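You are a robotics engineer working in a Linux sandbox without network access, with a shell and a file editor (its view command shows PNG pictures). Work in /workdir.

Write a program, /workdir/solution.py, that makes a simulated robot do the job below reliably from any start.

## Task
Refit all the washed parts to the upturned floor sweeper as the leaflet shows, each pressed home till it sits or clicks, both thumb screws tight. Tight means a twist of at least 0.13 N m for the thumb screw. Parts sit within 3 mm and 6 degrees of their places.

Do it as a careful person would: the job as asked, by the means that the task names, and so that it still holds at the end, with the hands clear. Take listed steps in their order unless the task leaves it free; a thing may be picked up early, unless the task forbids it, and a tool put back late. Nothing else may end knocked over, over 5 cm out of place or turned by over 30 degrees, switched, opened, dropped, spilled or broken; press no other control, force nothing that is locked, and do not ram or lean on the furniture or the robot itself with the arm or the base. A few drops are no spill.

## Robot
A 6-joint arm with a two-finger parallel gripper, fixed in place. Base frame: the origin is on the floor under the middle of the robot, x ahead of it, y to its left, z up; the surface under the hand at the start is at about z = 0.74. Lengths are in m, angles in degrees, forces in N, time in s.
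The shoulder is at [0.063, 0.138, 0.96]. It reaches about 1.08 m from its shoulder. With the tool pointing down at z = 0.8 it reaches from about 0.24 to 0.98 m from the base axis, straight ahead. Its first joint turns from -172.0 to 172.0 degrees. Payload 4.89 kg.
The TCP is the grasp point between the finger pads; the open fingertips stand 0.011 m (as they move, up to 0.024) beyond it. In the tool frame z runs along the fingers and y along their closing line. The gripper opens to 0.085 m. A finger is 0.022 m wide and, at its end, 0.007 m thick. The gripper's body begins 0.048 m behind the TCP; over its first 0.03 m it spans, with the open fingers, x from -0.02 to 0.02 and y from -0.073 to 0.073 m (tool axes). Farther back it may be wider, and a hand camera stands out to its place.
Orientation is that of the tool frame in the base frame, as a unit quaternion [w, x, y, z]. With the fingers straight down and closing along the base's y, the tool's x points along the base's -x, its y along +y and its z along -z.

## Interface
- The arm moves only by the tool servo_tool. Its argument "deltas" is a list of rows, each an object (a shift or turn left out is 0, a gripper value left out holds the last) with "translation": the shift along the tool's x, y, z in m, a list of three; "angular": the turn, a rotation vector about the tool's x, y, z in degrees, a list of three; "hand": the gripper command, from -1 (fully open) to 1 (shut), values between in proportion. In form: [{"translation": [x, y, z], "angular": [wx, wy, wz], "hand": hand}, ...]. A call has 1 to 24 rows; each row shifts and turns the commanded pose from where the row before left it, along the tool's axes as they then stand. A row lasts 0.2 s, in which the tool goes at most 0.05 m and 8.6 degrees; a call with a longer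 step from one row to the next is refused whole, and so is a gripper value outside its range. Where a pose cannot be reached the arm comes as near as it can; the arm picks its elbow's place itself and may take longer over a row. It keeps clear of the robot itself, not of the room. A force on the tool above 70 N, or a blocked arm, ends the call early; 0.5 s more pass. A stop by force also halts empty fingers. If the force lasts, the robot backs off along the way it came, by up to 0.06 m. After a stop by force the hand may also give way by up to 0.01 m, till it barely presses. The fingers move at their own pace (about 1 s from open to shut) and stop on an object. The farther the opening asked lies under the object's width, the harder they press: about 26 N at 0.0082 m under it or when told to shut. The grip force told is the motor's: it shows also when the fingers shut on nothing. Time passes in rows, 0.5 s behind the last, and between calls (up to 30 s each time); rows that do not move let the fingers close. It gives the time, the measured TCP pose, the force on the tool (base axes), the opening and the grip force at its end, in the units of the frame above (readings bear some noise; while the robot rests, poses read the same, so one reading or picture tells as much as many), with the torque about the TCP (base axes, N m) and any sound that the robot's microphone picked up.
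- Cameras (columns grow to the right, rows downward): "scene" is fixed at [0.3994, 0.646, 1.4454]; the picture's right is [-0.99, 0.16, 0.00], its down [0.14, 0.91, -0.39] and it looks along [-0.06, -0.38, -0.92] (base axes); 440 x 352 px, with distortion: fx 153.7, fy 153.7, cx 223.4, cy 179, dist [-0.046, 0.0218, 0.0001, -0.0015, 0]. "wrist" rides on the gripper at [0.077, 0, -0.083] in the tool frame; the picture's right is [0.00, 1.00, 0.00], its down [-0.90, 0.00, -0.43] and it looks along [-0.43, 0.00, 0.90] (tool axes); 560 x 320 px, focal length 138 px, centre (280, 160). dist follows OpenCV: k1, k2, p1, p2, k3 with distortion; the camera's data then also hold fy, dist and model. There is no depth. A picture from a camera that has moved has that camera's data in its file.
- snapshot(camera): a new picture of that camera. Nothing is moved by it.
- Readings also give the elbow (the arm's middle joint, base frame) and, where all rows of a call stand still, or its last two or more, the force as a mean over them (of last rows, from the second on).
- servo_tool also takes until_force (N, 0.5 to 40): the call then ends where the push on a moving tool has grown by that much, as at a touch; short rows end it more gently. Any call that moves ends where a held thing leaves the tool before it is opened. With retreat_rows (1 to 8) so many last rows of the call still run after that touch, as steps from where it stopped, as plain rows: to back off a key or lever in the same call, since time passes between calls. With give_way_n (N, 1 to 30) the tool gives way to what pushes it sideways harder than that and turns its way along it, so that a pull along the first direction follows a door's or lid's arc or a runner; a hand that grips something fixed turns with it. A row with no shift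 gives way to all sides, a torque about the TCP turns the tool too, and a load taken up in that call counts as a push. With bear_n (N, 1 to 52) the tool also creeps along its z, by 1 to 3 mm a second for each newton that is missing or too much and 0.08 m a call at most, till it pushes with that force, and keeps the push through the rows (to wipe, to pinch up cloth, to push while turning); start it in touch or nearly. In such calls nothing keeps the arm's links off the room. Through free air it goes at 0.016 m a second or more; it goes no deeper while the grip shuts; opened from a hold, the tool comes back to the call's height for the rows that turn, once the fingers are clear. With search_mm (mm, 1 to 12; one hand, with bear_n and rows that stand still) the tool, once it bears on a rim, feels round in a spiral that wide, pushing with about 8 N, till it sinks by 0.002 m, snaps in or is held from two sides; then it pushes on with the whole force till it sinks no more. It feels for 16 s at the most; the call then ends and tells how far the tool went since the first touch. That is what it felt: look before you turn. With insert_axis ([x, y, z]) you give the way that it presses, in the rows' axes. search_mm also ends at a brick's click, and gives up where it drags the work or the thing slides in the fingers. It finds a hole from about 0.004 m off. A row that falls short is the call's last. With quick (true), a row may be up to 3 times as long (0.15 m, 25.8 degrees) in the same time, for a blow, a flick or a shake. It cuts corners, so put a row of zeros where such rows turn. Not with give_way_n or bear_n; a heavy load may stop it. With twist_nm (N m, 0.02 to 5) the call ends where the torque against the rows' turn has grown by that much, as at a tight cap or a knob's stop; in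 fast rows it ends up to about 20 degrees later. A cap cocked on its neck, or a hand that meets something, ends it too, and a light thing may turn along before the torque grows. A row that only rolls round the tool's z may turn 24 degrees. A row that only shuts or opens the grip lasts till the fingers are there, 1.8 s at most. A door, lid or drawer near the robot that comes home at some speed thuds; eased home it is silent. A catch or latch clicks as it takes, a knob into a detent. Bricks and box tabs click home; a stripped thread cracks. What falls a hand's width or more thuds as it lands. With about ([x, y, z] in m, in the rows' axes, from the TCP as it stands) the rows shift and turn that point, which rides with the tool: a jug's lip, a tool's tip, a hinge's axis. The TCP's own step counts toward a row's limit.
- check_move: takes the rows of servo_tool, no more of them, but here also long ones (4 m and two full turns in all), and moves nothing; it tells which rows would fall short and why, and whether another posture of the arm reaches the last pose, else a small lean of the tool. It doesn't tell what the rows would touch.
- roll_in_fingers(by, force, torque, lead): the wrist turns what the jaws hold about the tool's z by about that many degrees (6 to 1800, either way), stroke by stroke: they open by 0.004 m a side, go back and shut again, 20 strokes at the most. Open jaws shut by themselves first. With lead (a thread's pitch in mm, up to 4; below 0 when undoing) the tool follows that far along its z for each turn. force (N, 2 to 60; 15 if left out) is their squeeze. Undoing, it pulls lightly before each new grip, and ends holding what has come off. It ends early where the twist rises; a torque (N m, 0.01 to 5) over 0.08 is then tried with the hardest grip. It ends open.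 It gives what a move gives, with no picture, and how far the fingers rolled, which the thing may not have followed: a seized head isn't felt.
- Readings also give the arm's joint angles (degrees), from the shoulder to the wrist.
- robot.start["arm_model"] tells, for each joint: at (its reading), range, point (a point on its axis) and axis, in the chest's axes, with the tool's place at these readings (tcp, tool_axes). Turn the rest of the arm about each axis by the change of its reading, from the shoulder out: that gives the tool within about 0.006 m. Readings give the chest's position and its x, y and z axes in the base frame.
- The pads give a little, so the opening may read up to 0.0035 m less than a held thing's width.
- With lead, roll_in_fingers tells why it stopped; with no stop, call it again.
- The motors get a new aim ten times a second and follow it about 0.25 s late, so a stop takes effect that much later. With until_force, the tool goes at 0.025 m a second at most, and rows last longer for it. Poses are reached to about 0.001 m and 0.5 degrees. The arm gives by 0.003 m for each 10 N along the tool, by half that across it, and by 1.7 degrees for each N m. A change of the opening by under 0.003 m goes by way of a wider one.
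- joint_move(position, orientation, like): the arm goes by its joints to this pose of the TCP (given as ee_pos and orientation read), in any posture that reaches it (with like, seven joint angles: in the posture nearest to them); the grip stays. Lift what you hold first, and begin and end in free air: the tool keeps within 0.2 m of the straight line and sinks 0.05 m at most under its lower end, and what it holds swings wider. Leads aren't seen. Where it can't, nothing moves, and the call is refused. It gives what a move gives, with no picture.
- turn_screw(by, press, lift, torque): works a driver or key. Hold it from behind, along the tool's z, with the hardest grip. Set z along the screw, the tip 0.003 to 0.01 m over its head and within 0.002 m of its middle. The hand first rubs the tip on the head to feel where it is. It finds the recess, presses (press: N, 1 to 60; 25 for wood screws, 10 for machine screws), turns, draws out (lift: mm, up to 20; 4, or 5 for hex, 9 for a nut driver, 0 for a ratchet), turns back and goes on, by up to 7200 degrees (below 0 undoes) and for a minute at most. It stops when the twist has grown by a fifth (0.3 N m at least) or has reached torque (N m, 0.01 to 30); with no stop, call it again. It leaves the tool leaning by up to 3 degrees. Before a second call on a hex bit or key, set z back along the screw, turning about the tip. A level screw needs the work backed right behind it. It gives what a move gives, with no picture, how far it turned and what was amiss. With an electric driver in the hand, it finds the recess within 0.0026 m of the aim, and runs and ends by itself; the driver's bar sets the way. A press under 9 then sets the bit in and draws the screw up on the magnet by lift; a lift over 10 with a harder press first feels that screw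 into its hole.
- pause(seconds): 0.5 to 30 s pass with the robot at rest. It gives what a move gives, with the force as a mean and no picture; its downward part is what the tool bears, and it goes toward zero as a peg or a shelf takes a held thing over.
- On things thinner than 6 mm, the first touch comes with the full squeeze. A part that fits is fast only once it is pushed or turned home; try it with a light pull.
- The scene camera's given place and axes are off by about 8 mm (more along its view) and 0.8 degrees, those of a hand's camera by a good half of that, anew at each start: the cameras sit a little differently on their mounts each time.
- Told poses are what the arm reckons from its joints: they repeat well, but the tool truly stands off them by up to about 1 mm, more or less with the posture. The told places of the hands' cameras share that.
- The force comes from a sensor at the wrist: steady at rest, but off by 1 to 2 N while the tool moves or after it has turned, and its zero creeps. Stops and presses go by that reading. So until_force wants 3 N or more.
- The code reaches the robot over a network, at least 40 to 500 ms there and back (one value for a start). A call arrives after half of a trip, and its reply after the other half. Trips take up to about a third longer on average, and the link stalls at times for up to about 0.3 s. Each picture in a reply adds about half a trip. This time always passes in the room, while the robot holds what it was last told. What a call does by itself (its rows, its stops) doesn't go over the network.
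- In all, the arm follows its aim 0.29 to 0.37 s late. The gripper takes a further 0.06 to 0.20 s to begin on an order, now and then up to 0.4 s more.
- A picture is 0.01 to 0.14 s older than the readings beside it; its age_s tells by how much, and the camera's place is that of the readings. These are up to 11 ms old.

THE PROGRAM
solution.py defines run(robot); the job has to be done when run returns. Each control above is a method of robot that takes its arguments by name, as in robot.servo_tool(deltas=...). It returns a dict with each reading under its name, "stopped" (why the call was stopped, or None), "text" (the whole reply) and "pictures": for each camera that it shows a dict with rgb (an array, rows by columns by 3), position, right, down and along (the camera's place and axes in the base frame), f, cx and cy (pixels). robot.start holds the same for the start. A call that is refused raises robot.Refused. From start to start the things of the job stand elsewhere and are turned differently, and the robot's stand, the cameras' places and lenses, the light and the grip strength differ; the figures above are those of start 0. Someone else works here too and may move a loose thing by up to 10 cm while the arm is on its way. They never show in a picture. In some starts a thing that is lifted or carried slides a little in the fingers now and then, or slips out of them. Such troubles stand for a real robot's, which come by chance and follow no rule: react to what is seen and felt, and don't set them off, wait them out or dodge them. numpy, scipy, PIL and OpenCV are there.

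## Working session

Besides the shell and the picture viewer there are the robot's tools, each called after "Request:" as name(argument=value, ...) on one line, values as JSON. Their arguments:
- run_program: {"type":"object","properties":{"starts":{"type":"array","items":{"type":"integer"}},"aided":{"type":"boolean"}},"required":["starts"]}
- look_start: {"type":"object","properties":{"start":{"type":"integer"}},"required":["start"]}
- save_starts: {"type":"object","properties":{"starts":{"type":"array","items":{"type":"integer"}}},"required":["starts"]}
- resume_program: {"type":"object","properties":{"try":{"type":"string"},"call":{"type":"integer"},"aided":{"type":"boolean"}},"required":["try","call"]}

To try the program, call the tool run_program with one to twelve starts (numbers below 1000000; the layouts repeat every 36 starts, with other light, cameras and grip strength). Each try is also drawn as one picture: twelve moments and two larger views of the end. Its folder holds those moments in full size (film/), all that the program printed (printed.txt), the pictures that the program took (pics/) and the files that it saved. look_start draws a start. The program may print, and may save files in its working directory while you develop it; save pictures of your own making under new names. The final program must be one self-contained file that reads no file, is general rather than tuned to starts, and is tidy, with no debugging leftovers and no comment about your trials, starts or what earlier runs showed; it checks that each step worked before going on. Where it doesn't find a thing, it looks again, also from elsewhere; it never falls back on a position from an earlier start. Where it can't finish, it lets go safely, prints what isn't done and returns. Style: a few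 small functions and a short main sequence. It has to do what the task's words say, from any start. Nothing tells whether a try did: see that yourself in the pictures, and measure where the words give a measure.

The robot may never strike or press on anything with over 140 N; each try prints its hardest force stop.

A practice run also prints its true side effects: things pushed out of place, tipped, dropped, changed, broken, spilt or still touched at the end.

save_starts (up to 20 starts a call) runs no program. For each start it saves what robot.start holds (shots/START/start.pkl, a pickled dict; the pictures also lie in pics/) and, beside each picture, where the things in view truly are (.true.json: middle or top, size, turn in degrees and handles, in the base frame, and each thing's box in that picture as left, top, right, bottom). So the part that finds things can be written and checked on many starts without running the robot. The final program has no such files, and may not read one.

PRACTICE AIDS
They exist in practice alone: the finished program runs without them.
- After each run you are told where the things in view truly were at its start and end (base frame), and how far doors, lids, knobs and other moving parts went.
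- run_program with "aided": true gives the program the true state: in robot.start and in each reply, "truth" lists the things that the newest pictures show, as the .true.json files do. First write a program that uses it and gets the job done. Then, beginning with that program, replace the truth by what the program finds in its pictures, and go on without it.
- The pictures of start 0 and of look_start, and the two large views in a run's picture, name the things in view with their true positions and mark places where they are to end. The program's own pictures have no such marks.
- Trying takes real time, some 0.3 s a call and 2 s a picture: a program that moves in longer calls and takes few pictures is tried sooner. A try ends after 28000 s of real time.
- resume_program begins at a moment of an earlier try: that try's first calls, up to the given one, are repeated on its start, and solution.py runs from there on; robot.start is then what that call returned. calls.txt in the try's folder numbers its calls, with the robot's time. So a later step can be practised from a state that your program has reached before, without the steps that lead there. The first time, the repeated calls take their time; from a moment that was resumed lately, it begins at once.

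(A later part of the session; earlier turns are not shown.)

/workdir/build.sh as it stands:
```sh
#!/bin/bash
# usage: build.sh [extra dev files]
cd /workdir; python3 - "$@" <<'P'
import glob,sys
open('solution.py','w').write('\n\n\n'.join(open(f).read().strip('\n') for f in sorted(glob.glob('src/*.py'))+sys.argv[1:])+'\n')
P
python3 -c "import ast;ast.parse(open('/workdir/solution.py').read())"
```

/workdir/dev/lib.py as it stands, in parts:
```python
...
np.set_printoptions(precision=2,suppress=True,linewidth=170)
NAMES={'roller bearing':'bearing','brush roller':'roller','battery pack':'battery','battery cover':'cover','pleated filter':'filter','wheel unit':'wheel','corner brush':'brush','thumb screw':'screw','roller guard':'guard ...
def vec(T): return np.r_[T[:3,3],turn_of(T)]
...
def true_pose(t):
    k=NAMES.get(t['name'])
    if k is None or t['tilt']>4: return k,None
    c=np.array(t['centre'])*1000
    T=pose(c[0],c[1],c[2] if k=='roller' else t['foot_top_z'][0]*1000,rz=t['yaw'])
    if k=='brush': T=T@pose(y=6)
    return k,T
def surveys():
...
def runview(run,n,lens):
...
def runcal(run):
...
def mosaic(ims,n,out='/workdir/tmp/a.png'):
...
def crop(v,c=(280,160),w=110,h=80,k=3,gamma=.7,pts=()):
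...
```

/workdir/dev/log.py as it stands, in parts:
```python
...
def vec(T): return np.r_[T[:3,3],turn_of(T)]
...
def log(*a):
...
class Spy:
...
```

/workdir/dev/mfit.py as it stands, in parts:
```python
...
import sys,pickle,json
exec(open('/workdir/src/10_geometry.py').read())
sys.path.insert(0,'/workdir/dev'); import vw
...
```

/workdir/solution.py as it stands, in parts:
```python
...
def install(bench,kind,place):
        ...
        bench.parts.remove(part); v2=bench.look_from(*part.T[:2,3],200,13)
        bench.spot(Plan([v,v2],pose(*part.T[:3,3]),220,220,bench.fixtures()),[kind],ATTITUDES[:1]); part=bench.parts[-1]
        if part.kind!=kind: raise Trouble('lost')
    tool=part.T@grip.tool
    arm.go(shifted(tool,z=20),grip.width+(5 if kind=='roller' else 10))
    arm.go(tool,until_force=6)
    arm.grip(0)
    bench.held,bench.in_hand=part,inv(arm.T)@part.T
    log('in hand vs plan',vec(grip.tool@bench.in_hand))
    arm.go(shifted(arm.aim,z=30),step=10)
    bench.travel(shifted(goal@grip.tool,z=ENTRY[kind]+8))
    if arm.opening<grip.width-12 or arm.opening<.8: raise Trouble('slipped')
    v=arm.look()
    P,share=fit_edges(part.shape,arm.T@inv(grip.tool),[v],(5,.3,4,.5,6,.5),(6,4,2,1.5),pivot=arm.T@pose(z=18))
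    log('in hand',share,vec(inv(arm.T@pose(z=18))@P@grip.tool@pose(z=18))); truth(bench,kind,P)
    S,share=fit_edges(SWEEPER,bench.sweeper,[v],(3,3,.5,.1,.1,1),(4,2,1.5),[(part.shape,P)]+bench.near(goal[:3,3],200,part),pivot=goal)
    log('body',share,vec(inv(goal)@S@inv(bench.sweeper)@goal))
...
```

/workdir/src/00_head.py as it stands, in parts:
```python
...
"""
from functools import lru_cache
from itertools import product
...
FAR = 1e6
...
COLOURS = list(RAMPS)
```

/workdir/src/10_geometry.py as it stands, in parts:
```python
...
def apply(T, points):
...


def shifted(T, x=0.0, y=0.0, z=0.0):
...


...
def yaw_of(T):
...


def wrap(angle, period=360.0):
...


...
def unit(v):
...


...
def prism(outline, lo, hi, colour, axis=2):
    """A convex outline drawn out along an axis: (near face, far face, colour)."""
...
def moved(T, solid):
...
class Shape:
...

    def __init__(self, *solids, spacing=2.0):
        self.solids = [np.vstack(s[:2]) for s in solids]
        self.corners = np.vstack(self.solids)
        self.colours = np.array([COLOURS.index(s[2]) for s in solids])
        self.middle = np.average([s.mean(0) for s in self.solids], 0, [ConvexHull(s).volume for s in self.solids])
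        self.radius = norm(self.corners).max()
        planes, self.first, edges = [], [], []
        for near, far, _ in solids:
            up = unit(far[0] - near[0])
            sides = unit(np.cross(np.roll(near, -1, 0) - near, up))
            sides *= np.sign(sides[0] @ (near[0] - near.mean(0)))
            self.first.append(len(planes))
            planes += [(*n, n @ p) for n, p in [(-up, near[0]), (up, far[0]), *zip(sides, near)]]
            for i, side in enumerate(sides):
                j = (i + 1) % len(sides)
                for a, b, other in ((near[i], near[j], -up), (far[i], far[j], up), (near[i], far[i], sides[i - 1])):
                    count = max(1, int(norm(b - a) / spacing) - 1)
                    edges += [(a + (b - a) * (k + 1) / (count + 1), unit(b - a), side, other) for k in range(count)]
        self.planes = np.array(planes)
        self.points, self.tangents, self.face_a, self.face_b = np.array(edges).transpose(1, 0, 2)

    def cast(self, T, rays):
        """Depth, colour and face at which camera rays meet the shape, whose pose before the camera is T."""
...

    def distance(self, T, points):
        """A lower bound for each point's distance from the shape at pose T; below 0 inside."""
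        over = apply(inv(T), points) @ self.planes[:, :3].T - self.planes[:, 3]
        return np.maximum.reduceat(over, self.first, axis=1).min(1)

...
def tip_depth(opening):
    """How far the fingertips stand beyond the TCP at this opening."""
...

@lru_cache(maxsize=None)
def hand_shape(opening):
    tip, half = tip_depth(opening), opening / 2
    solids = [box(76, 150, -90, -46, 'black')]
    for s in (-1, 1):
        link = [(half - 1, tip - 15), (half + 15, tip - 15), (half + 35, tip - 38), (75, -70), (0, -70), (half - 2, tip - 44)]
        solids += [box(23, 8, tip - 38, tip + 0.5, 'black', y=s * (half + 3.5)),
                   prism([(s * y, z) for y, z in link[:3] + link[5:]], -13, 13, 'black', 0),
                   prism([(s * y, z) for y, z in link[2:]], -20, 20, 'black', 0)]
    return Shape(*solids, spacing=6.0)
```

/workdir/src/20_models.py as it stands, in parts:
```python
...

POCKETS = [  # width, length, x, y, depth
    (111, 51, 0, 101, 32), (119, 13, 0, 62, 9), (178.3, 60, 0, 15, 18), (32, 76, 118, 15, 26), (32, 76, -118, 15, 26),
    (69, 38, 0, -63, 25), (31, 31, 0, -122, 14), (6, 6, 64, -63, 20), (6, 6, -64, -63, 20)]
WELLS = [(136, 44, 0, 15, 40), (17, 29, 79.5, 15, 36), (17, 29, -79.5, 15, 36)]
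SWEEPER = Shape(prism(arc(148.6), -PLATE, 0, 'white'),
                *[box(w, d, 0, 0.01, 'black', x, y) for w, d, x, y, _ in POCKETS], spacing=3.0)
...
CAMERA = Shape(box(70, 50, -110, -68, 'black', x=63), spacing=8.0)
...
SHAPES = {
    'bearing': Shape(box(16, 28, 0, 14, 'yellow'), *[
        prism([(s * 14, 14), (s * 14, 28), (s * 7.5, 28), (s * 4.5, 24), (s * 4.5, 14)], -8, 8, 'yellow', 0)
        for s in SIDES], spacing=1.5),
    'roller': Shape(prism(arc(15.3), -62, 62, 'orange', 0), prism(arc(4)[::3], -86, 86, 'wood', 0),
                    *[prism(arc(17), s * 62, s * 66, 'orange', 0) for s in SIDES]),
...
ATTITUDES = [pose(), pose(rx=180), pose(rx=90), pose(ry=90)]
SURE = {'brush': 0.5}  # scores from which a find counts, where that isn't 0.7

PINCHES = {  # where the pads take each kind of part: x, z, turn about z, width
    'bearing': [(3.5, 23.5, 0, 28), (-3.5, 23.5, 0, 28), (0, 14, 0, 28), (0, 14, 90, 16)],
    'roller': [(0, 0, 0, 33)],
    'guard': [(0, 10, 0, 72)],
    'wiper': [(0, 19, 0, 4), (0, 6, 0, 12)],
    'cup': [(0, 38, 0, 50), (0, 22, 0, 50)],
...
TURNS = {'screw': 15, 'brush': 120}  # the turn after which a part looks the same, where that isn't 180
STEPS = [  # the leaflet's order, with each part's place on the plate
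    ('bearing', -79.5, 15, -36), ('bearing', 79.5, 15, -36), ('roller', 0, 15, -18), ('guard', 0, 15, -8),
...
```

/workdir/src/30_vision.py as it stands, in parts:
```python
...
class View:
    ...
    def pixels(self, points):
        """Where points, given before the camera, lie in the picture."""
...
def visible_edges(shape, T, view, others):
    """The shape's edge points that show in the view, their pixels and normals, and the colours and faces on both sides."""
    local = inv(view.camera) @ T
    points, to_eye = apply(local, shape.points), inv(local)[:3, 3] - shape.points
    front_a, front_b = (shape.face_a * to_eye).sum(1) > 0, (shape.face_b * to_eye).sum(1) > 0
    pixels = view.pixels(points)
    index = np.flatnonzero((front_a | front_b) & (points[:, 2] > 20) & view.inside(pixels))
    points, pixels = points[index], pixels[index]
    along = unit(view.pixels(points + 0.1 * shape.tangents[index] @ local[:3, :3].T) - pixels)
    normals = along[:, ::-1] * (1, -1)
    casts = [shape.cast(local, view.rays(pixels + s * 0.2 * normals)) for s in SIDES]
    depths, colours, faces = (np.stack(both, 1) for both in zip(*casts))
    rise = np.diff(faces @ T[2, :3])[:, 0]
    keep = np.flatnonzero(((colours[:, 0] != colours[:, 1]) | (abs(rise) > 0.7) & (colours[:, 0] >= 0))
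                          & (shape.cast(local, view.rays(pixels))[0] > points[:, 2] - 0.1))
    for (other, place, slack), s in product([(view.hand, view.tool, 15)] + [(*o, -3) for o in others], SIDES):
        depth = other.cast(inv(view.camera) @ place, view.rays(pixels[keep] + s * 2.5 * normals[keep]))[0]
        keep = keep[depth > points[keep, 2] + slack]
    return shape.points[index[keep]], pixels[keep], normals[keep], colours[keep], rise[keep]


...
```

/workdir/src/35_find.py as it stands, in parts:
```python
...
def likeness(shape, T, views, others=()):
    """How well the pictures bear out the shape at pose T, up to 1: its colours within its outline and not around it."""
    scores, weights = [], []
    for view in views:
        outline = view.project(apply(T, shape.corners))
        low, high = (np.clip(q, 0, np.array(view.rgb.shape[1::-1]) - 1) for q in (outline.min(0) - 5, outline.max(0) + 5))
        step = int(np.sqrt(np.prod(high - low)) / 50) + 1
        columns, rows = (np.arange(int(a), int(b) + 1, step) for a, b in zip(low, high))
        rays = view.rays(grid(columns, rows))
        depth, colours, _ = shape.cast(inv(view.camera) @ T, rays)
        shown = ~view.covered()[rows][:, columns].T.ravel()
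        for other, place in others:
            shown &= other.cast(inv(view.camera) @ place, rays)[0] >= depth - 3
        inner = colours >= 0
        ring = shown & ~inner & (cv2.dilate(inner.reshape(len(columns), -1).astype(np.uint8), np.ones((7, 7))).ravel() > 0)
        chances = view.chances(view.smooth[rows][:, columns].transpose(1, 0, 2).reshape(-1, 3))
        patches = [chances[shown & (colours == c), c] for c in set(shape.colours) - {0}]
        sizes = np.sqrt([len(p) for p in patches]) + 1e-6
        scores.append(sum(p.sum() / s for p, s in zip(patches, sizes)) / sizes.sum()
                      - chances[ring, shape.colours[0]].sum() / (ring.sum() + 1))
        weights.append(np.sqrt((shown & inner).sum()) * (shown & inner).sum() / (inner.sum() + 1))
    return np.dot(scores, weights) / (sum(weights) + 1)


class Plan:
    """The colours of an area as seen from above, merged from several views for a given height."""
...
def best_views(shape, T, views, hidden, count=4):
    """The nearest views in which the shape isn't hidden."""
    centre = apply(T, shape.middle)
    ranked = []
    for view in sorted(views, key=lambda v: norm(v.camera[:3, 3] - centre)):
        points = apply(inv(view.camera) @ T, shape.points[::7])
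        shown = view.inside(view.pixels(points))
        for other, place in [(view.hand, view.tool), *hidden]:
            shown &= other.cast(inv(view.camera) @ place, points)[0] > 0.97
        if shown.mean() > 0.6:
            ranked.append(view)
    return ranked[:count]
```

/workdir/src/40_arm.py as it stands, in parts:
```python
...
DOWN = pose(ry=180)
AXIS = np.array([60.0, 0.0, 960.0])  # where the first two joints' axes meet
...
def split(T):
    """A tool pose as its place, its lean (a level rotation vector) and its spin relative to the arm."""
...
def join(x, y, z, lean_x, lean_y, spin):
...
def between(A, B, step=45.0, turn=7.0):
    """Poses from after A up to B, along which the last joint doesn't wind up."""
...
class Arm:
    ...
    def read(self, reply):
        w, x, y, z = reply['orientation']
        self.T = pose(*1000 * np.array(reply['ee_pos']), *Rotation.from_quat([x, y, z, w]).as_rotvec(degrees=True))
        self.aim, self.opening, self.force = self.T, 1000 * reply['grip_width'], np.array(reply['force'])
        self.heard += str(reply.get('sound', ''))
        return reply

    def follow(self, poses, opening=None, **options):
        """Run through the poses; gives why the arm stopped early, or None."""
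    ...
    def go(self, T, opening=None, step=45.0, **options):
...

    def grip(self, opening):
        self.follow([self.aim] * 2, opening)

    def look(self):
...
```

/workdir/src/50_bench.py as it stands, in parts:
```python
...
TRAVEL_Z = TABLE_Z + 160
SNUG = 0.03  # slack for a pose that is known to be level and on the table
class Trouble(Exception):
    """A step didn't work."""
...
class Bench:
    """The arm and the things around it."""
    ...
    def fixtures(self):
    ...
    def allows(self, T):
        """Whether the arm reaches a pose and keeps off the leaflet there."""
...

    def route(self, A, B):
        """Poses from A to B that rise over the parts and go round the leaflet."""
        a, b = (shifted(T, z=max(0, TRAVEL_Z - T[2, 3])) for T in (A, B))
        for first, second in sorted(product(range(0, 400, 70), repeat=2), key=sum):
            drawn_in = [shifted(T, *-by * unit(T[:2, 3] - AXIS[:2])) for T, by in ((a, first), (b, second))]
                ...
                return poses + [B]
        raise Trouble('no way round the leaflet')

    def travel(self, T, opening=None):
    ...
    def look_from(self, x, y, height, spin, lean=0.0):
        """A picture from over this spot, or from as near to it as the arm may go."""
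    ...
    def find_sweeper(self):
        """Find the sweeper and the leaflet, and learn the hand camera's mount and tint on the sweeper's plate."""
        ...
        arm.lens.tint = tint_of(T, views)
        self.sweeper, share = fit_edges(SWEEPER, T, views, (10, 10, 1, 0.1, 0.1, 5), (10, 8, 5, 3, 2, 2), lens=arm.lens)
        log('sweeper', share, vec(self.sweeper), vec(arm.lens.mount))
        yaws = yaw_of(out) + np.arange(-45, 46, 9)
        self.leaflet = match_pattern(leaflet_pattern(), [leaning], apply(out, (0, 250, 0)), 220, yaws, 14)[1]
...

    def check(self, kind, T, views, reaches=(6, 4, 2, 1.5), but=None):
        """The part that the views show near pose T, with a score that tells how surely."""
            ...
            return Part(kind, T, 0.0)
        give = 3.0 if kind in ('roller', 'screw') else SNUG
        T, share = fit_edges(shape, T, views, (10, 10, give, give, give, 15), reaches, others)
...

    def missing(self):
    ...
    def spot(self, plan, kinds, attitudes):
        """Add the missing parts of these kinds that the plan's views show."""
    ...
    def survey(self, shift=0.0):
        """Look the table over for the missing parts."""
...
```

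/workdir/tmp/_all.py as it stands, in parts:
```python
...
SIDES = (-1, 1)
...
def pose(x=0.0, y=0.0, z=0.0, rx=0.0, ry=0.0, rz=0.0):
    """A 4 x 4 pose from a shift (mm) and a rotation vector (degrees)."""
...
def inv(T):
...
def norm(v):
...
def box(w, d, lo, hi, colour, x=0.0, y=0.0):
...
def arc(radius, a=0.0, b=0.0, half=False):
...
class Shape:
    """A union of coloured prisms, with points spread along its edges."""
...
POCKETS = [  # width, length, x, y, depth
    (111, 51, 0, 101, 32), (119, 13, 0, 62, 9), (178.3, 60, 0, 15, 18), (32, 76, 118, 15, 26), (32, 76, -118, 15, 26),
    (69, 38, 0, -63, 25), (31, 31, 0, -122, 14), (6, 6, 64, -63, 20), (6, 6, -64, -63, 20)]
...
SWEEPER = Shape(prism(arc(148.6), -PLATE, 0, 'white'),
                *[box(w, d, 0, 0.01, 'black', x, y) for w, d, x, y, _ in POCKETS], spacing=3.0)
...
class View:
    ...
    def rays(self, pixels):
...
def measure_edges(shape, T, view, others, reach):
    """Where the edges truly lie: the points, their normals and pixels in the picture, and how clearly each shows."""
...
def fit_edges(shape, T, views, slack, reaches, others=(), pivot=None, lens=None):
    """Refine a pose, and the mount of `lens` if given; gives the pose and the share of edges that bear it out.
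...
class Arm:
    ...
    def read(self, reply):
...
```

View /workdir/tmp/a.png

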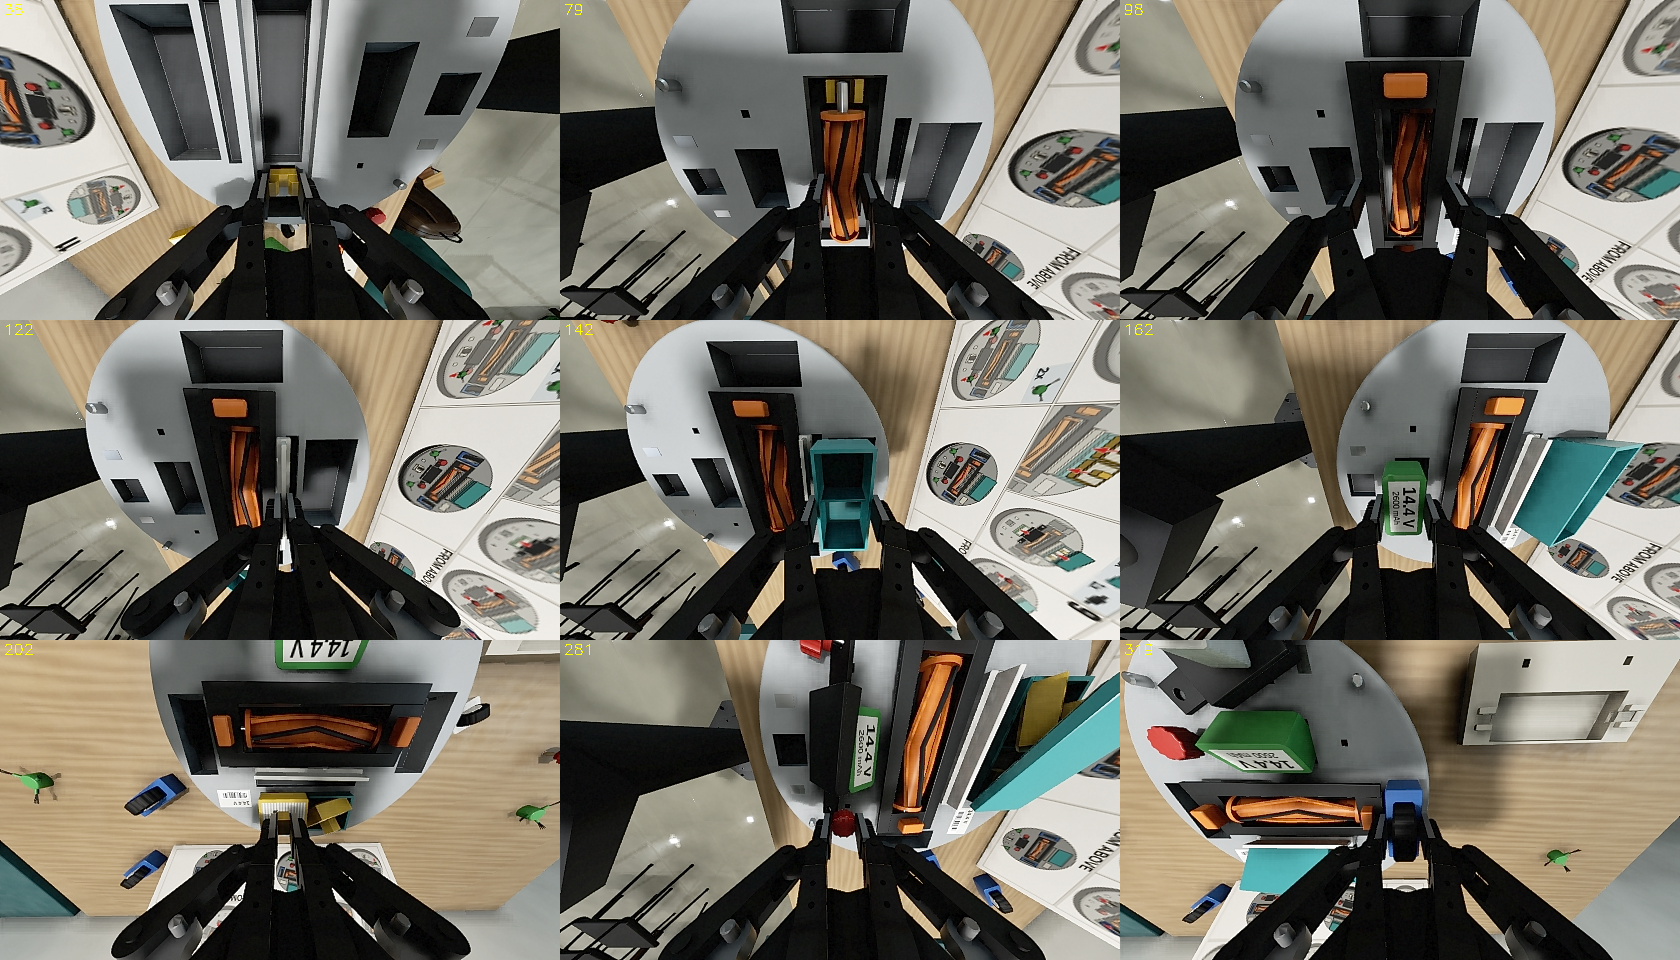

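```bash
cd /workdir; ./lg runs/010_start0 | sed -n '/#81 /,/#90 /p' | cut -c1-160; cat > tmp/t.py <<'E'
from dev.lib import *
run='runs/010_start0'; L,B=runcal(run)
mosaic([crop(runview(run,n,L),c,w=70,h=60,k=4) for n,c in ((72,(280,140)),(79,(280,160)),(84,(280,160)),(274,(280,160)),(334,(280,160)),(342,(280,160))) if os.path.exists(f'{run}/v{n:03d}.pkl')],3)
E
./py tmp/t.py
```

```text
 #81 servo 2 {until_force: 6} p [406.6 463.2 810.7] F [0.6 0.7 0.7] w 34.1 g 25.6 
off [0.44 -0.51 10.13 0.05 -0.01 -0.18]
 #82 servo 2 p [406.6 463.3 810.5] F [0.2 0.4 2.] w 34.1 g 0.1 
 #83 servo 3 p [406. 463.2 848.4] F [0.1 0.4 -21.9] w 34.1 g 0.0 
 #84 snap t=97
 TRUTH rel [0.63 -0.16 43.95] yaw 0.32 tilt 9 foot 6.0
 #85 servo 2 p [406.4 461.8 866.7] F [0.6 0.8 -1.5] w 34.1 g 25.4 
 #86 servo 3 {until_force: 5} p [406.6 463.1 825.4] F [-0.3 0.6 1.] w 34.1 g 25.5 STOP2 
touch 1.0
 #87 servo 2 {until_force: 25} p [406.8 463.1 825.2] F [-1.1 -0.4 1.3] w 34.1 g 25.0 STOP2 
press 0.8
 #88 servo 2 p [406.4 462.6 858.5] F [0.2 0.5 -1.6] w 34.1 g 24.7 
 #89 servo 2 p [406.5 462.6 858.6] F [0.2 0.2 -1.] w 85.1 g 0.1 
 #90 snap t=103
```

View /workdir/tmp/a.png

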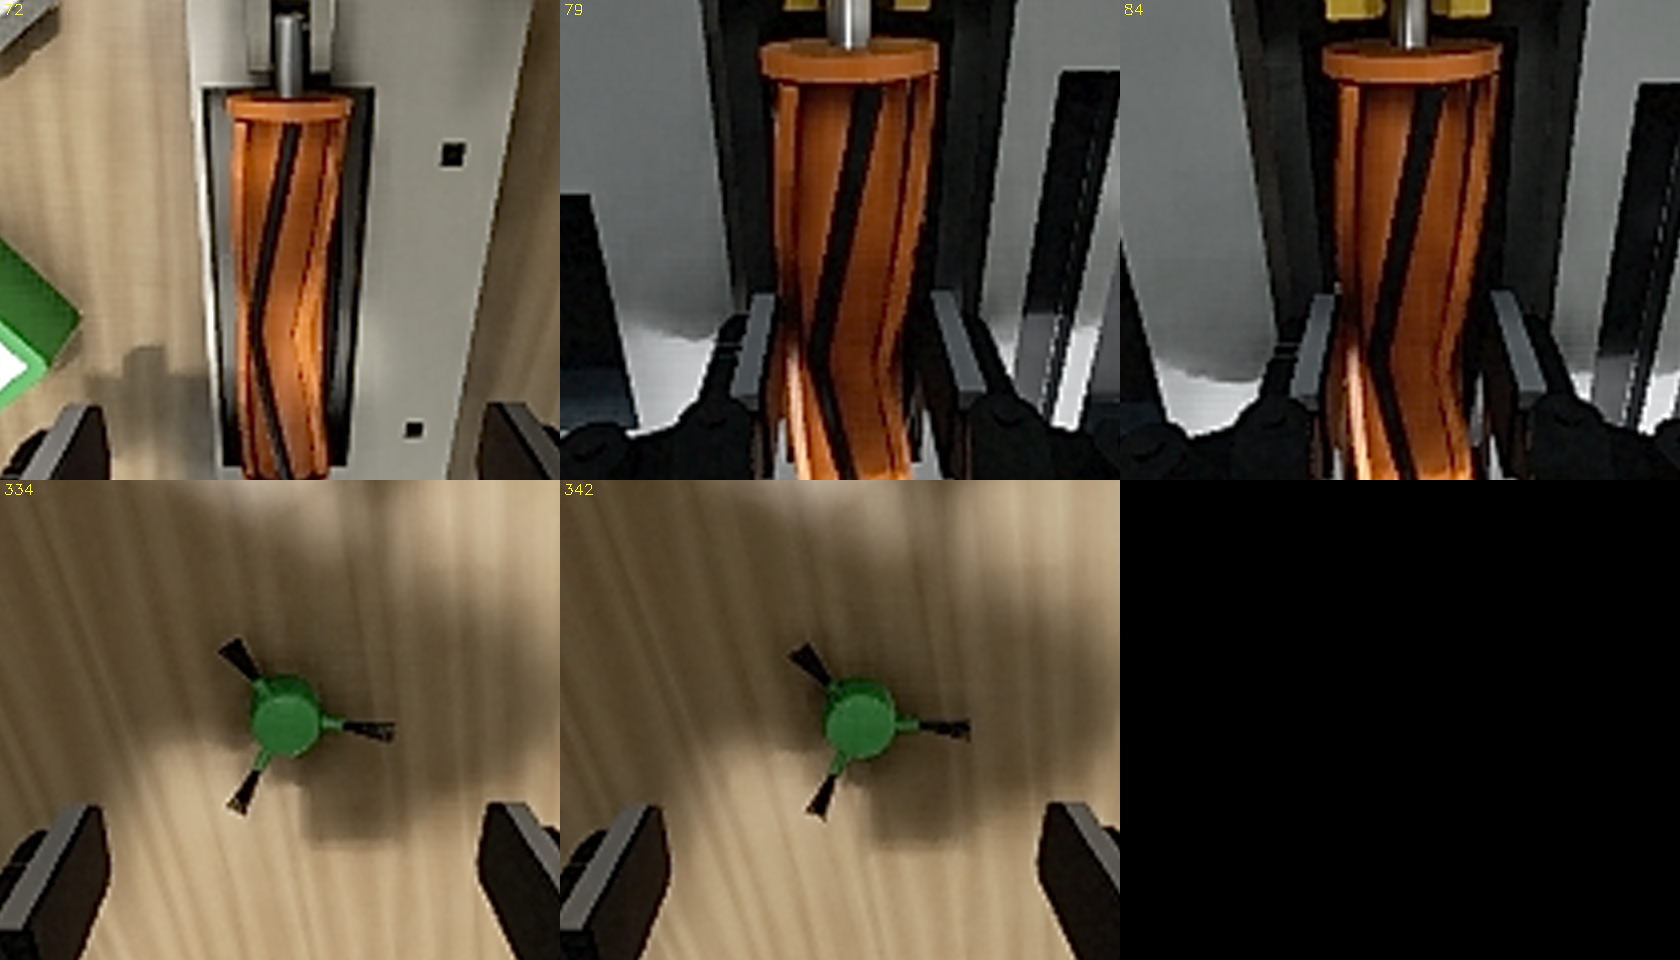

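```bash
cd /workdir
cat > tmp/t.py <<'E'
from dev.lib import *
P=Shape(box(900,900,-1,0,'white'),*[box(w, d, 0, 0.01, 'black', x, y) for w, d, x, y, _ in POCKETS], spacing=3.0)
k=abs(P.points[:,:2]).max(1)<200
for a in('points','tangents','face_a','face_b'): setattr(P,a,getattr(P,a)[k])
for d in surveys():
    cal=[v for v in d['views'] if v.tag in('cal','high')]
    b,share=fit_edges(P,d['body'],cal,(10,10,1,.1,.1,5),(3,2,2),lens=d['lens'])
    R=[]
    for v in cal[1:]:
        p,n,q,c=measure_edges(SWEEPER,b,v,(),3)
        m=(norm(p[:,:2])>147.5)&(p[:,2]>-1)&(c>.3)
        loc=inv(b)@v.camera; r=v.rays(q[m])@loc[:3,:3].T; x=loc[:3,3]-r*loc[2,3]/r[:,2:]
        R.append(np.percentile(norm(x[:,:2]),[25,50,75]))
    t=[t for t in cal[0].truth if 'sweeper' in t['name']][0]
    print(d['name'],round(share,2),np.array(R).T.round(1).tolist()[1],np.mean(R,0),vec(b)-np.r_[np.array(t['centre'][:2])*1000,802,0,0,t['yaw']])
E
./py tmp/t.py
```

```text
009_start11 0.88 [147.8, 147.5, 147.3, 148.3] [147.31 147.71 148.17] [ 1.    0.12  0.08 -0.15  0.07  0.09]
009_start13 0.89 [147.9, 148.0, 148.2, 148.8] [147.48 148.21 148.61] [-1.06  2.59  0.63 -0.02 -0.1   0.04]
009_start15 0.85 [148.3, 147.4, 148.0, 147.7] [147.24 147.86 148.38] [-1.33  0.04  0.75  0.05  0.06  0.27]
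009_start16 0.93 [147.7, 147.3, 147.3, 148.4] [147.11 147.69 148.26] [ 0.21 -0.69  0.29 -0.09 -0.02  0.31]
009_start18 0.86 [148.0, 148.0, 148.0, 148.6] [147.3  148.15 148.68] [-0.69  2.56  1.05 -0.14 -0.16  0.  ]
009_start20 0.91 [147.5, 147.3, 147.3, 148.1] [147.24 147.56 148.11] [ 0.    0.68  0.13 -0.15  0.04 -0.41]
009_start23 0.92 [148.1, 147.3, 147.3, 148.3] [147.22 147.76 148.21] [ 0.95  0.5   0.15 -0.06  0.18  0.04]
009_start3 0.92 [147.2, 147.4, 147.5, 148.4] [147.19 147.63 148.2 ] [2.1  0.85 0.42 0.01 0.01 0.63]
009_start30 0.92 [147.5, 147.4, 147.5, 148.5] [147.32 147.71 148.28] [-0.33  0.83 -0.51 -0.18 -0.04  0.66]
009_start4 0.68 [147.7, 147.4, 147.6, 148.0] [147.21 147.67 148.06] [ 1.61  0.25  0.06 -0.43  0.17 -0.41]
009_start44 0.92 [147.7, 147.4, 147.4, 148.5] [147.26 147.74 148.18] [ 1.58  0.27  1.35 -0.01 -0.12 -0.18]
009_start9 0.91 [147.5, 147.4, 147.3, 148.4] [147.21 147.66 148.29] [-0.05  1.14  0.25 -0.08 -0.04 -0.12]
```

```bash
cd /workdir; python3 - <<'E'
s=open('tmp/t.py').read()
s=s.replace("R.append(np.percentile(norm(x[:,:2]),[25,50,75]))","R.append(x[:,:2])")
s=s[:s.index("    t=[t for")]+'''    X=np.vstack(R); r=least_squares(lambda c:norm(X-c[:2])-c[2],[0,0,148],loss='cauchy',f_scale=.5); print(d['name'],r.x,np.median(abs(r.fun)))
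'''
open('tmp/t.py','w').write(s)
E
./py tmp/t.py
```

```text
009_start11 [  0.19  -0.76 147.79] 0.17797710604828865
009_start13 [ -0.07  -0.97 147.9 ] 0.24808325037972168
009_start15 [ -0.1   -0.96 147.79] 0.17935382997161753
009_start16 [  0.24  -1.01 147.75] 0.22872257576108268
009_start18 [ -0.22  -0.97 147.94] 0.25577924765732973
009_start20 [  0.19  -0.75 147.78] 0.22820433744625745
009_start23 [  0.06  -0.86 147.73] 0.2230608443999813
009_start3 [  0.11  -0.89 147.75] 0.1913746428872969
009_start30 [  0.14  -0.9  147.88] 0.23498145664053993
009_start4 [  0.32  -0.41 147.74] 0.21032289970952434
009_start44 [  0.24  -0.84 147.73] 0.22246804112620566
009_start9 [  0.07  -0.93 147.8 ] 0.24919488902065723
```

```bash
cd /workdir; python3 - <<'E'
s=open('/workdir/src/20_models.py').read()
i=s.index('POCKETS ='); j=s.index('SWEEPER =')
s=s[:i]+'''POCKETS = [  # width, length, x, y, depth
    (111, 51, 0, 102, 32), (119, 13, 0, 63, 9), (178, 60, 0, 16, 18), (32, 76, 118, 16, 28), (32, 76, -118, 16, 28),
    (69, 38, 0, -62, 25), (31, 31, 0, -121, 14), (6, 6, 64, -62, 20), (6, 6, -64, -62, 20)]
WELLS = [(136, 44, 0, 16, 40), (17, 29, 79.5, 16, 30), (17, 29, -79.5, 16, 30)]
'''+s[j:]
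s=s.replace('arc(148.6)','arc(147.8)')
open('/workdir/src/20_models.py','w').write(s)
E
cat > tmp/t.py <<'E'
from dev.lib import *
E={}
for d in surveys():
    cal=[v for v in d['views'] if v.tag in('cal','high')]
    b,share=fit_edges(SWEEPER,d['body']@pose(y=-1),cal,(10,10,1,.1,.1,5),(3,2,2),lens=d['lens'])
    t=[t for t in cal[0].truth if 'sweeper' in t['name']][0]
    print(d['name'],round(share,2),vec(b)-np.r_[np.array(t['centre'][:2])*1000,802,0,0,t['yaw']])
    for v in cal[1:]:
        p,n,q,c=measure_edges(SWEEPER,b,v,(),2)
        loc=inv(b)@v.camera; r=v.rays(q)@loc[:3,:3].T; X=loc[:3,3]-r*loc[2,3]/r[:,2:]
        for P in POCKETS:
            w,l,x,y,_=P; u=(p[:,:2]-(x,y))/(w/2,l/2)
            for ax,s in product((0,1),SIDES):
                m=(abs(u[:,ax]-s)<1e-3)&(abs(u[:,1-ax])<1)&(c>.3)
                E.setdefault((P,ax,s),[]).extend(X[m,ax])
for P in POCKETS:
    m=np.array([[np.median(E[P,ax,s]) for s in SIDES] for ax in(0,1)]); print(P,np.diff(m).ravel(),m.mean(1))
E
./py tmp/t.py
```

```text
009_start11 0.87 [ 0.28 -0.61  0.24 -0.11  0.01  0.17]
009_start13 0.87 [-0.31  1.89  0.83 -0.02 -0.08  0.05]
009_start15 0.85 [-0.59  0.69  0.91  0.03  0.05  0.28]
009_start16 0.91 [-0.8  -0.74  0.4  -0.11 -0.05  0.34]
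009_start18 0.85 [ 0.04  1.85  1.26 -0.15 -0.12 -0.07]
009_start20 0.9 [-0.67 -0.08  0.32 -0.12 -0.02 -0.33]
009_start23 0.91 [ 0.24 -0.23  0.25 -0.03  0.16  0.09]
009_start3 0.91 [ 1.4   0.12  0.54  0.03 -0.01  0.65]
009_start30 0.92 [-1.08  0.15 -0.31 -0.17 -0.07  0.69]
009_start4 0.72 [ 0.92 -0.52  0.2  -0.33  0.06 -0.13]
009_start44 0.9 [ 0.87 -0.45  1.52  0.01 -0.16 -0.15]
009_start9 0.9 [-0.76  0.42  0.35 -0.07 -0.06 -0.11]
(111, 51, 0, 102, 32) [110.57  50.71] [ -0.01 102.  ]
(119, 13, 0, 63, 9) [118.49  12.67] [-0.   62.94]
(178, 60, 0, 16, 18) [177.79  59.53] [-0.02 15.89]
(32, 76, 118, 16, 28) [31.55 75.51] [117.98  15.88]
(32, 76, -118, 16, 28) [31.63 75.66] [-118.     15.91]
(69, 38, 0, -62, 25) [68.54 37.5 ] [ -0.04 -62.03]
(31, 31, 0, -121, 14) [30.62 30.5 ] [  -0.03 -120.93]
(6, 6, 64, -62, 20) [5.43 5.42] [ 63.97 -62.06]
(6, 6, -64, -62, 20) [5.5  5.49] [-63.99 -62.04]
```

```bash
cd /workdir; python3 - <<'E'
s=open('/workdir/src/10_geometry.py').read()
s=s[:s.index('@lru_cache(maxsize=None)\ndef hand_shape')]+'''@lru_cache(maxsize=None)
def hand_shape(opening):
    tip, half = tip_depth(opening), opening / 2
    finger = [(half, tip), (half + 7, tip), (half + 15, tip - 17), (half + 15, tip - 38), (half, tip - 38)]
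    knuckle = [(half, tip - 17), (half + 15, tip - 17), (half + 35, tip - 38), (half, tip - 44)]
    link = [(half + 35, tip - 38), (75, -70), (0, -70), (half - 2, tip - 44)]
    return Shape(box(76, 150, -90, -46, 'black'), *[
        prism([(s * y, z) for y, z in outline], -width / 2, width / 2, 'black', 0)
        for s in SIDES for outline, width in ((finger, 22), (knuckle, 27), (link, 40))], spacing=6.0)
'''
s=s.replace('''    def __init__(self, *solids, spacing=2.0):
''','''    def __init__(self, *solids, spacing=2.0, holed=False):
        self.prisms, self.holed = solids, holed
''')
s=s.replace('''    def distance(self''','''    def screen(self, T, rays):
        """The depth beyond which the shape hides things; the black of a holed shape hides nothing."""
        depth, colours, _ = self.cast(T, rays)
        return np.where(self.holed & (colours == COLOURS.index('black')), FAR, depth)

    def distance(self''')
open('/workdir/src/10_geometry.py','w').write(s)
s=open('/workdir/src/30_vision.py').read()
s=s.replace("other.cast(inv(view.camera) @ place, view.rays(pixels[keep] + s * 2.5 * normals[keep]))[0]","other.screen(inv(view.camera) @ place, view.rays(pixels[keep] + s * 2.5 * normals[keep]))")
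open('/workdir/src/30_vision.py','w').write(s)
s=open('/workdir/src/35_find.py').read()
s=s.replace("other.cast(inv(view.camera) @ place, rays)[0]","other.screen(inv(view.camera) @ place, rays)").replace("other.cast(inv(view.camera) @ place, points)[0]","other.screen(inv(view.camera) @ place, points)")
open('/workdir/src/35_find.py','w').write(s)

s=open('/workdir/src/20_models.py').read()
s=s.replace("in POCKETS], spacing=3.0)","in POCKETS], spacing=3.0, holed=True)").replace("arc(15.3)","arc(16.2)")
s=s[:s.index('PINCHES =')]+'''PINCHES = {  # where the pads take each kind of part, the best first: sideways offset, height, turn about z, width
    'bearing': [(3.5, 24.5, 0, 28), (-3.5, 24.5, 0, 28), (0, 14, 0, 28), (0, 10, 90, 16)],
    'roller': [(0, 1, 0, 34)],
    'guard': [(0, 11.5, 0, 72)],
    'wiper': [(0, 19, 0, 4), (0, 6, 0, 12)],
    'cup': [(0, 38, 0, 50), (0, 22, 0, 50)],
    'battery': [(0, 30, 0, 37), (0, 30, 90, 68), (0, 18, 0, 37), (0, 18, 90, 68)],
    'filter': [(0, 28, 90, 12), (0, 28, 0, 18), (0, 12, 0, 42), (0, 12, 90, 48.6)],
    'lid': [(0, 10, 0, 50)],
    'cover': [(0, 8, 0, 45)],
    'screw': [(0, 26.5, turn, 24) for turn in range(0, 180, 15)],
    'caster': [(0, 20, 90, 30), (0, 20, 0, 30)],
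    'wheel': [(0, 25, 90, 31), (0, 24, 0, 75)],
    'brush': [(7.7, 9, turn, 22) for turn in (30, 150, 270)],
}
TURNS = {'screw': 15, 'brush': 120}  # the turn after which a part looks the same, where that isn't 180
STEPS = [  # in the leaflet's order
    Step('bearing', (-79.5, 16, -30), 12, 28, [3.5]), Step('bearing', (79.5, 16, -30), 12, 28, [-3.5]),
    Step('roller', (0, 16, -12), 14, 17, [0]),
    Step('guard', (0, 16, -8), 8, 26, [-82, 82]),
    Step('wiper', (0, 63, -9), 9, 26, [0]),
    Step('cup', (0, 102, -32), 32, 30, [0]), Step('battery', (0, -62, -25), 25, 37, [0]),
    Step('filter', (-26.75, 102, -29), 41, 35, [0]), Step('filter', (26.75, 102, -29), 41, 35, [0]),
    Step('lid', (0, 102, 7), 5, 13, [0]), Step('cover', (0, -62, 0), 12, 15, [0]),
    Step('screw', (-64, -62, -7), 11, 32, []), Step('screw', (64, -62, -7), 11, 32, []),
    Step('caster', (0, -121, -14), 14, 42, [0]),
    Step('wheel', (-118, 16, -28), 28, 58, [0]), Step('wheel', (118, 16, -28), 28, 58, [0]),
    Step('brush', (-84, -105.5, 0), 10, 16, [0]), Step('brush', (84, -105.5, 0), 10, 16, [0])]


@lru_cache(maxsize=1)
def assembly(count):
    """The sweeper as it looks after so many steps."""
    parts = [moved(pose(*step.place), solid) for step in STEPS[:count] for solid in SHAPES[step.kind].prisms]
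    return Shape(*SWEEPER.prisms, *parts, spacing=4.0)
'''
s=s.replace("STEPS = [","""# A step: the part's place on the plate, how far above it the part first meets the sweeper, and how high and where it's pressed.
Step = namedtuple('Step', 'kind place entry top presses')
STEPS = [""")
open('/workdir/src/20_models.py','w').write(s)
s=open('/workdir/src/00_head.py').read()
s=s.replace("from functools","from collections import namedtuple\nfrom functools")
open('/workdir/src/00_head.py','w').write(s)

s=open('/workdir/src/40_arm.py').read()
s=s.replace("reply.get('sound', '')","reply.get('heard', '')")
s=s.replace('''    def grip(self''','''    def feel(self, T, force, step=3.0):
        """Creep to T; gives whether a push of this force stopped the hand."""
        return bool(self.go(T, step=max(step, norm(T[:3, 3] - self.aim[:3, 3]) / 22), until_force=force))

    def grip(self''')
open('/workdir/src/40_arm.py','w').write(s)

s=open('/workdir/src/50_bench.py').read()
i=s.index("        a, b = (shifted(T, z=max"); j=s.index("        raise Trouble('no way round")
s=s[:i]+'''        for ways_in in sorted(product(range(0, 400, 70), repeat=2), key=sum):
            a, b = (shifted(T, *-by * unit(T[:2, 3] - AXIS[:2]), max(0, TRAVEL_Z - T[2, 3])) for T, by in zip((A, B), ways_in))
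            up, over, down = ([] if np.allclose(P, Q) else between(P, Q) for P, Q in ((A, a), (a, b), (b, B)))
            slanting = (up if ways_in[0] else []) + (down if ways_in[1] else [])
            if all(map(self.allows, (up + over + down)[1:])) and all(map(self.clears, slanting)):
                return up + over + down + [B]
'''+s[j:]
s=s.replace('''    def route(self''','''    def clears(self, T):
        """Whether the hand and what it holds pass over the parts."""
        loads = [(self.held.shape, T @ self.in_hand)] if self.held else []
        return all(self.room(shape, place, self.held) > 2 for shape, place in loads + [(hand_shape(85), T)])

    def route(self''')
s=s.replace('''        self.sweeper, share = fit_edges(SWEEPER, T, views, (10, 10, 1, 0.1, 0.1, 5), (10, 8, 5, 3, 2, 2), lens=arm.lens)
        log('sweeper', share, vec(self.sweeper), vec(arm.lens.mount))
''','''        slack = (10, 10, 0.01, 0.01, 0.01, 5)
        T, _ = fit_edges(SWEEPER, T, views, slack, (10, 8, 5, 3), lens=arm.lens)
        bare = join(*apply(T, (-70, -35, tip_depth(0))), 0, 0, 70)
        arm.go(shifted(bare, z=15), 0)
        if arm.feel(shifted(bare, z=-15), 4, 1.5):
            T[2, 3] = arm.T[2, 3] - tip_depth(0)
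        self.sweeper, share = fit_edges(SWEEPER, T, views, slack, (3, 2, 2), lens=arm.lens)
        log('sweeper', share, vec(self.sweeper), vec(arm.lens.mount), arm.lens.tint)
''')
s=s.replace('''    def check(self''','''    def track(self, view, others=()):
        """Update the sweeper's pose, and that of the fitted parts, from a view."""
        fitted = [part for part in self.parts if part.fitted]
        shape, slack = assembly(len(fitted)), (5, 5, 0.05, 0.01, 0.01, 2)
        T, share = fit_edges(shape, self.sweeper, [view], slack, (3, 2, 1.5), others)
        if share < 0.45:
            again = fit_edges(shape, self.sweeper, [view], slack, (14, 9, 5, 3, 2, 1.5), others)
            T, share = max((T, share), again, key=lambda fit: fit[1])
        log('track', share, vec(inv(self.sweeper) @ T))
        for part in fitted:
            part.T = T @ inv(self.sweeper) @ part.T
        self.sweeper = T

    def check(self''')
s=s.replace("give = 3.0 if kind in ('roller', 'screw') else SNUG","give = 3.0 if kind in ('roller', 'screw') and len(views) > 1 else SNUG")
open('/workdir/src/50_bench.py','w').write(s)
E
cat > src/60_handle.py <<'E'
# ---------------------------------------------------------------- taking hold

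BITE = 5.0  # how far the fingertips reach beyond the middle of a pinch
HOVER = 55.0


class Grip:
    """A way to hold a part: the tool's pose in the part's frame, and the width between the pads."""

    def __init__(self, rank, pinch, flip, lean):
        offset, height, turn, self.width = pinch
        self.rank = rank
        self.tool = (pose(rz=turn) @ pose(offset, 0, height, rz=flip) @ DOWN @ pose(ry=lean)
                     @ pose(z=BITE - tip_depth(self.width) - 4 * abs(np.sin(np.radians(2 * lean)))))

    def room(self, bench, part, tool, margin):
        """The hand's clearance with the fingers up to this much wider than the part."""
        hands = [hand_shape(round(min(85, self.width + extra))) for extra in (0, margin)]
        return min(bench.room(shape, tool, part) for shape in hands + [CAMERA])


@lru_cache(maxsize=None)
def grips_of(kind):
    grips = [Grip(0 if kind in TURNS else rank, pinch, flip, lean)
             for (rank, pinch), flip, lean in product(enumerate(PINCHES[kind]), (0, 180), range(-180, 180, 10))]
    return [grip for grip in grips if hand_shape(round(grip.width + 3)).distance(grip.tool, SHAPES[kind].points).min() > 0]


def lean_of(tool):
    return np.degrees(np.arccos(np.clip(-tool[2, 2], -1, 1)))


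def strain(tool):
    return lean_of(tool) + max(0, abs(split(tool)[5]) - 90) / 20


def choose(bench, part, step):
    """The best grip, and the part's place on the plate to go with it."""
    if part.kind == 'roller':
        part.T = pose(*part.T[:3, 3], rz=yaw_of(part.T)) @ pose(ry=-np.degrees(np.arcsin(part.T[2, 0])))
    places = [pose(*step.place, rz=turn) for turn in range(0, 360, TURNS.get(part.kind, 180))]
    options = []
    for grip in grips_of(part.kind):
        tool = part.T @ grip.tool
        if lean_of(tool) < 62 and bench.allows(tool) and bench.allows(shifted(tool, z=HOVER)):
            ends = [(shifted(bench.sweeper @ place @ grip.tool, z=step.entry - 4), place) for place in places]
            options += [(strain(tool) + 2 * strain(end) + 4 * grip.rank, grip, place, end) for end, place in ends if lean_of(end) < 42]
    best = None
    for cost, grip, place, end in sorted(options, key=lambda o: o[0]):
        if best and cost >= best[0]:
            break
        if bench.allows(end):
            rooms = [grip.room(bench, part, part.T @ grip.tool, 10), grip.room(bench, part, end, 4)]
            cost += 20 * sum(max(0, 0.5 - r) for r in rooms)
            if not best or cost < best[0]:
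                best = (cost, grip, place, rooms)
    if not best:
        raise Trouble(f'no way to hold the {part.kind}')
    log('grip', part.kind, best[0], vec(best[1].tool @ DOWN), np.array(best[3]))
    return best[1:3]
E
cat > dev/x1.py <<'E'
TN={'bearing':'roller bearing','roller':'brush roller','battery':'battery pack','cover':'battery cover','filter':'pleated filter','wheel':'wheel unit','brush':'corner brush','screw':'thumb screw','guard':'roller guard','wiper':'wiper strip','caster':'front caster','cup':'dust cup','lid':'dust cup lid'}
def truth(bench,kind,T):
    ts=[t for t in bench.arm.robot.truth or [] if t['name']==TN[kind]]
    if ts:
        t=min(ts,key=lambda t:norm(np.array(t['centre'])*1000-T[:3,3]))
        log('   TRUTH rel',apply(inv(T),np.array(t['centre'])*1000),'yaw',wrap(t['yaw']-yaw_of(T),180),'tilt',t['tilt'],'foot',t['foot_top_z'][0]*1000-802)
def install(bench,step):
    kind=step.kind; arm=bench.arm; log('=====',step)
    part=min((p for p in bench.parts if p.kind==kind and not p.fitted),key=lambda p:norm(p.centre-AXIS))
    for _ in range(3):
        grip,place=choose(bench,part,step)
        bench.travel(shifted(part.T@grip.tool,z=55),85)
        vs=[arm.look()]
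        if kind in('roller','screw'): arm.go(arm.aim@pose(-70,0,0)); vs.append(arm.look())
        seen=bench.check(kind,part.T,vs,but=part)
        log('close',seen.score,vec(inv(part.T)@seen.T)); truth(bench,kind,seen.T)
        if seen.score>SURE.get(kind,.7): part.T=seen.T; break
        bench.parts.remove(part); v2=bench.look_from(*part.T[:2,3],200,13)
        bench.spot(Plan(vs+[v2],pose(*part.T[:3,3]),220,220,bench.fixtures()),[kind],ATTITUDES[:1]); part=bench.parts[-1]
        if part.kind!=kind: raise Trouble('lost')
    if kind=='roller': choose(bench,part,step)
    tool=part.T@grip.tool
    arm.go(shifted(tool,z=40),grip.width+10)
    arm.feel(tool,6,5)
    arm.grip(0)
    pads=pose(z=tip_depth(grip.width)-BITE)
    d=vec(inv(arm.T@pads)@tool@pads); log('in hand vs plan',d)
    bench.held,bench.in_hand=part,pads@pose(d[0],0,d[2],0,d[4],0)@inv(grip.tool@pads)
    arm.go(shifted(arm.aim,z=HOVER),step=20)
    bench.travel(shifted(bench.sweeper@place@inv(bench.in_hand),z=step.entry+12))
    if arm.opening<grip.width-12 or arm.opening<.8: raise Trouble('slipped')
    v=arm.look()
    P,share=fit_edges(part.shape,arm.T@bench.in_hand,[v],(5,.3,4,.05,6,.3),(6,4,2,1.5),pivot=arm.T@pads)
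    log('loose',share,vec(inv(arm.T@pads)@P@inv(bench.in_hand)@pads))
    P2,share2=fit_edges(part.shape,arm.T@bench.in_hand,[v],(.5,.3,.05,.05,.05,.3),(3,2,1.5),pivot=arm.T@pads)
    log('tight',share2,vec(inv(arm.T@pads)@P2@inv(bench.in_hand)@pads))
    if share<share2+.15: P=P2
    truth(bench,kind,P)
    bench.track(v,[(part.shape,P)])
    goal=bench.sweeper@place; hold=inv(P)@arm.T
    end=next(h for h in np.arange(1.5,60,.5) if grip.room(bench,part,shifted(goal@hold,z=h),4)>.3)
    log('end',end)
    arm.go(shifted(goal@hold,z=step.entry+3)); log('off',vec(inv(goal)@arm.T@inv(hold)))
    st=arm.feel(shifted(goal@hold,z=end),5,2); off=vec(inv(goal)@arm.T@inv(hold)); log('off',off)
    if st and off[2]>end+2:
        arm.follow([arm.aim]*2,bear_n=10,search_mm=3); log('off',vec(inv(goal)@arm.T@inv(hold)))
    arm.grip(grip.width+4)
    bench.held=None; part.T=goal; part.fitted=True
    if kind=='screw':
        for _ in range(3):
            r=arm.read(arm.robot.roll_in_fingers(by=1800,force=20,torque=.18,lead=0.8)); log(r['text'][-150:].replace('\n','|')); arm.look(); truth(bench,kind,goal)
            if r['stopped']: break
    arm.go(shifted(arm.aim,z=40)); arm.look(); truth(bench,kind,goal)
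    for x in step.presses:
        T=pose(*apply(bench.sweeper@pose(*step.place),(x,0,step.top)),rz=yaw_of(arm.aim@DOWN))@DOWN@pose(z=-tip_depth(0))
        arm.go(shifted(T,z=end+10),14 if kind=='bearing' else 0); arm.grip(14 if kind=='bearing' else 0)
        arm.feel(shifted(T,z=-12),20); log('touch',arm.T[2,3]-T[2,3])
        arm.go(shifted(T,z=35))
    if kind in('brush','cover','roller','guard','filter','wiper','battery'): arm.look(); truth(bench,kind,goal)
def run(robot):
    bench=Bench(Spy(robot)); bench.find_sweeper(); bench.survey(); log('missing',bench.missing())
    for step in STEPS:
        try: install(bench,step)
        except (Trouble,ValueError) as e:
            log('TROUBLE',e); bench.arm.look(); break
E
bash build.sh dev/log.py dev/x1.py
```

```text
(no output)
```

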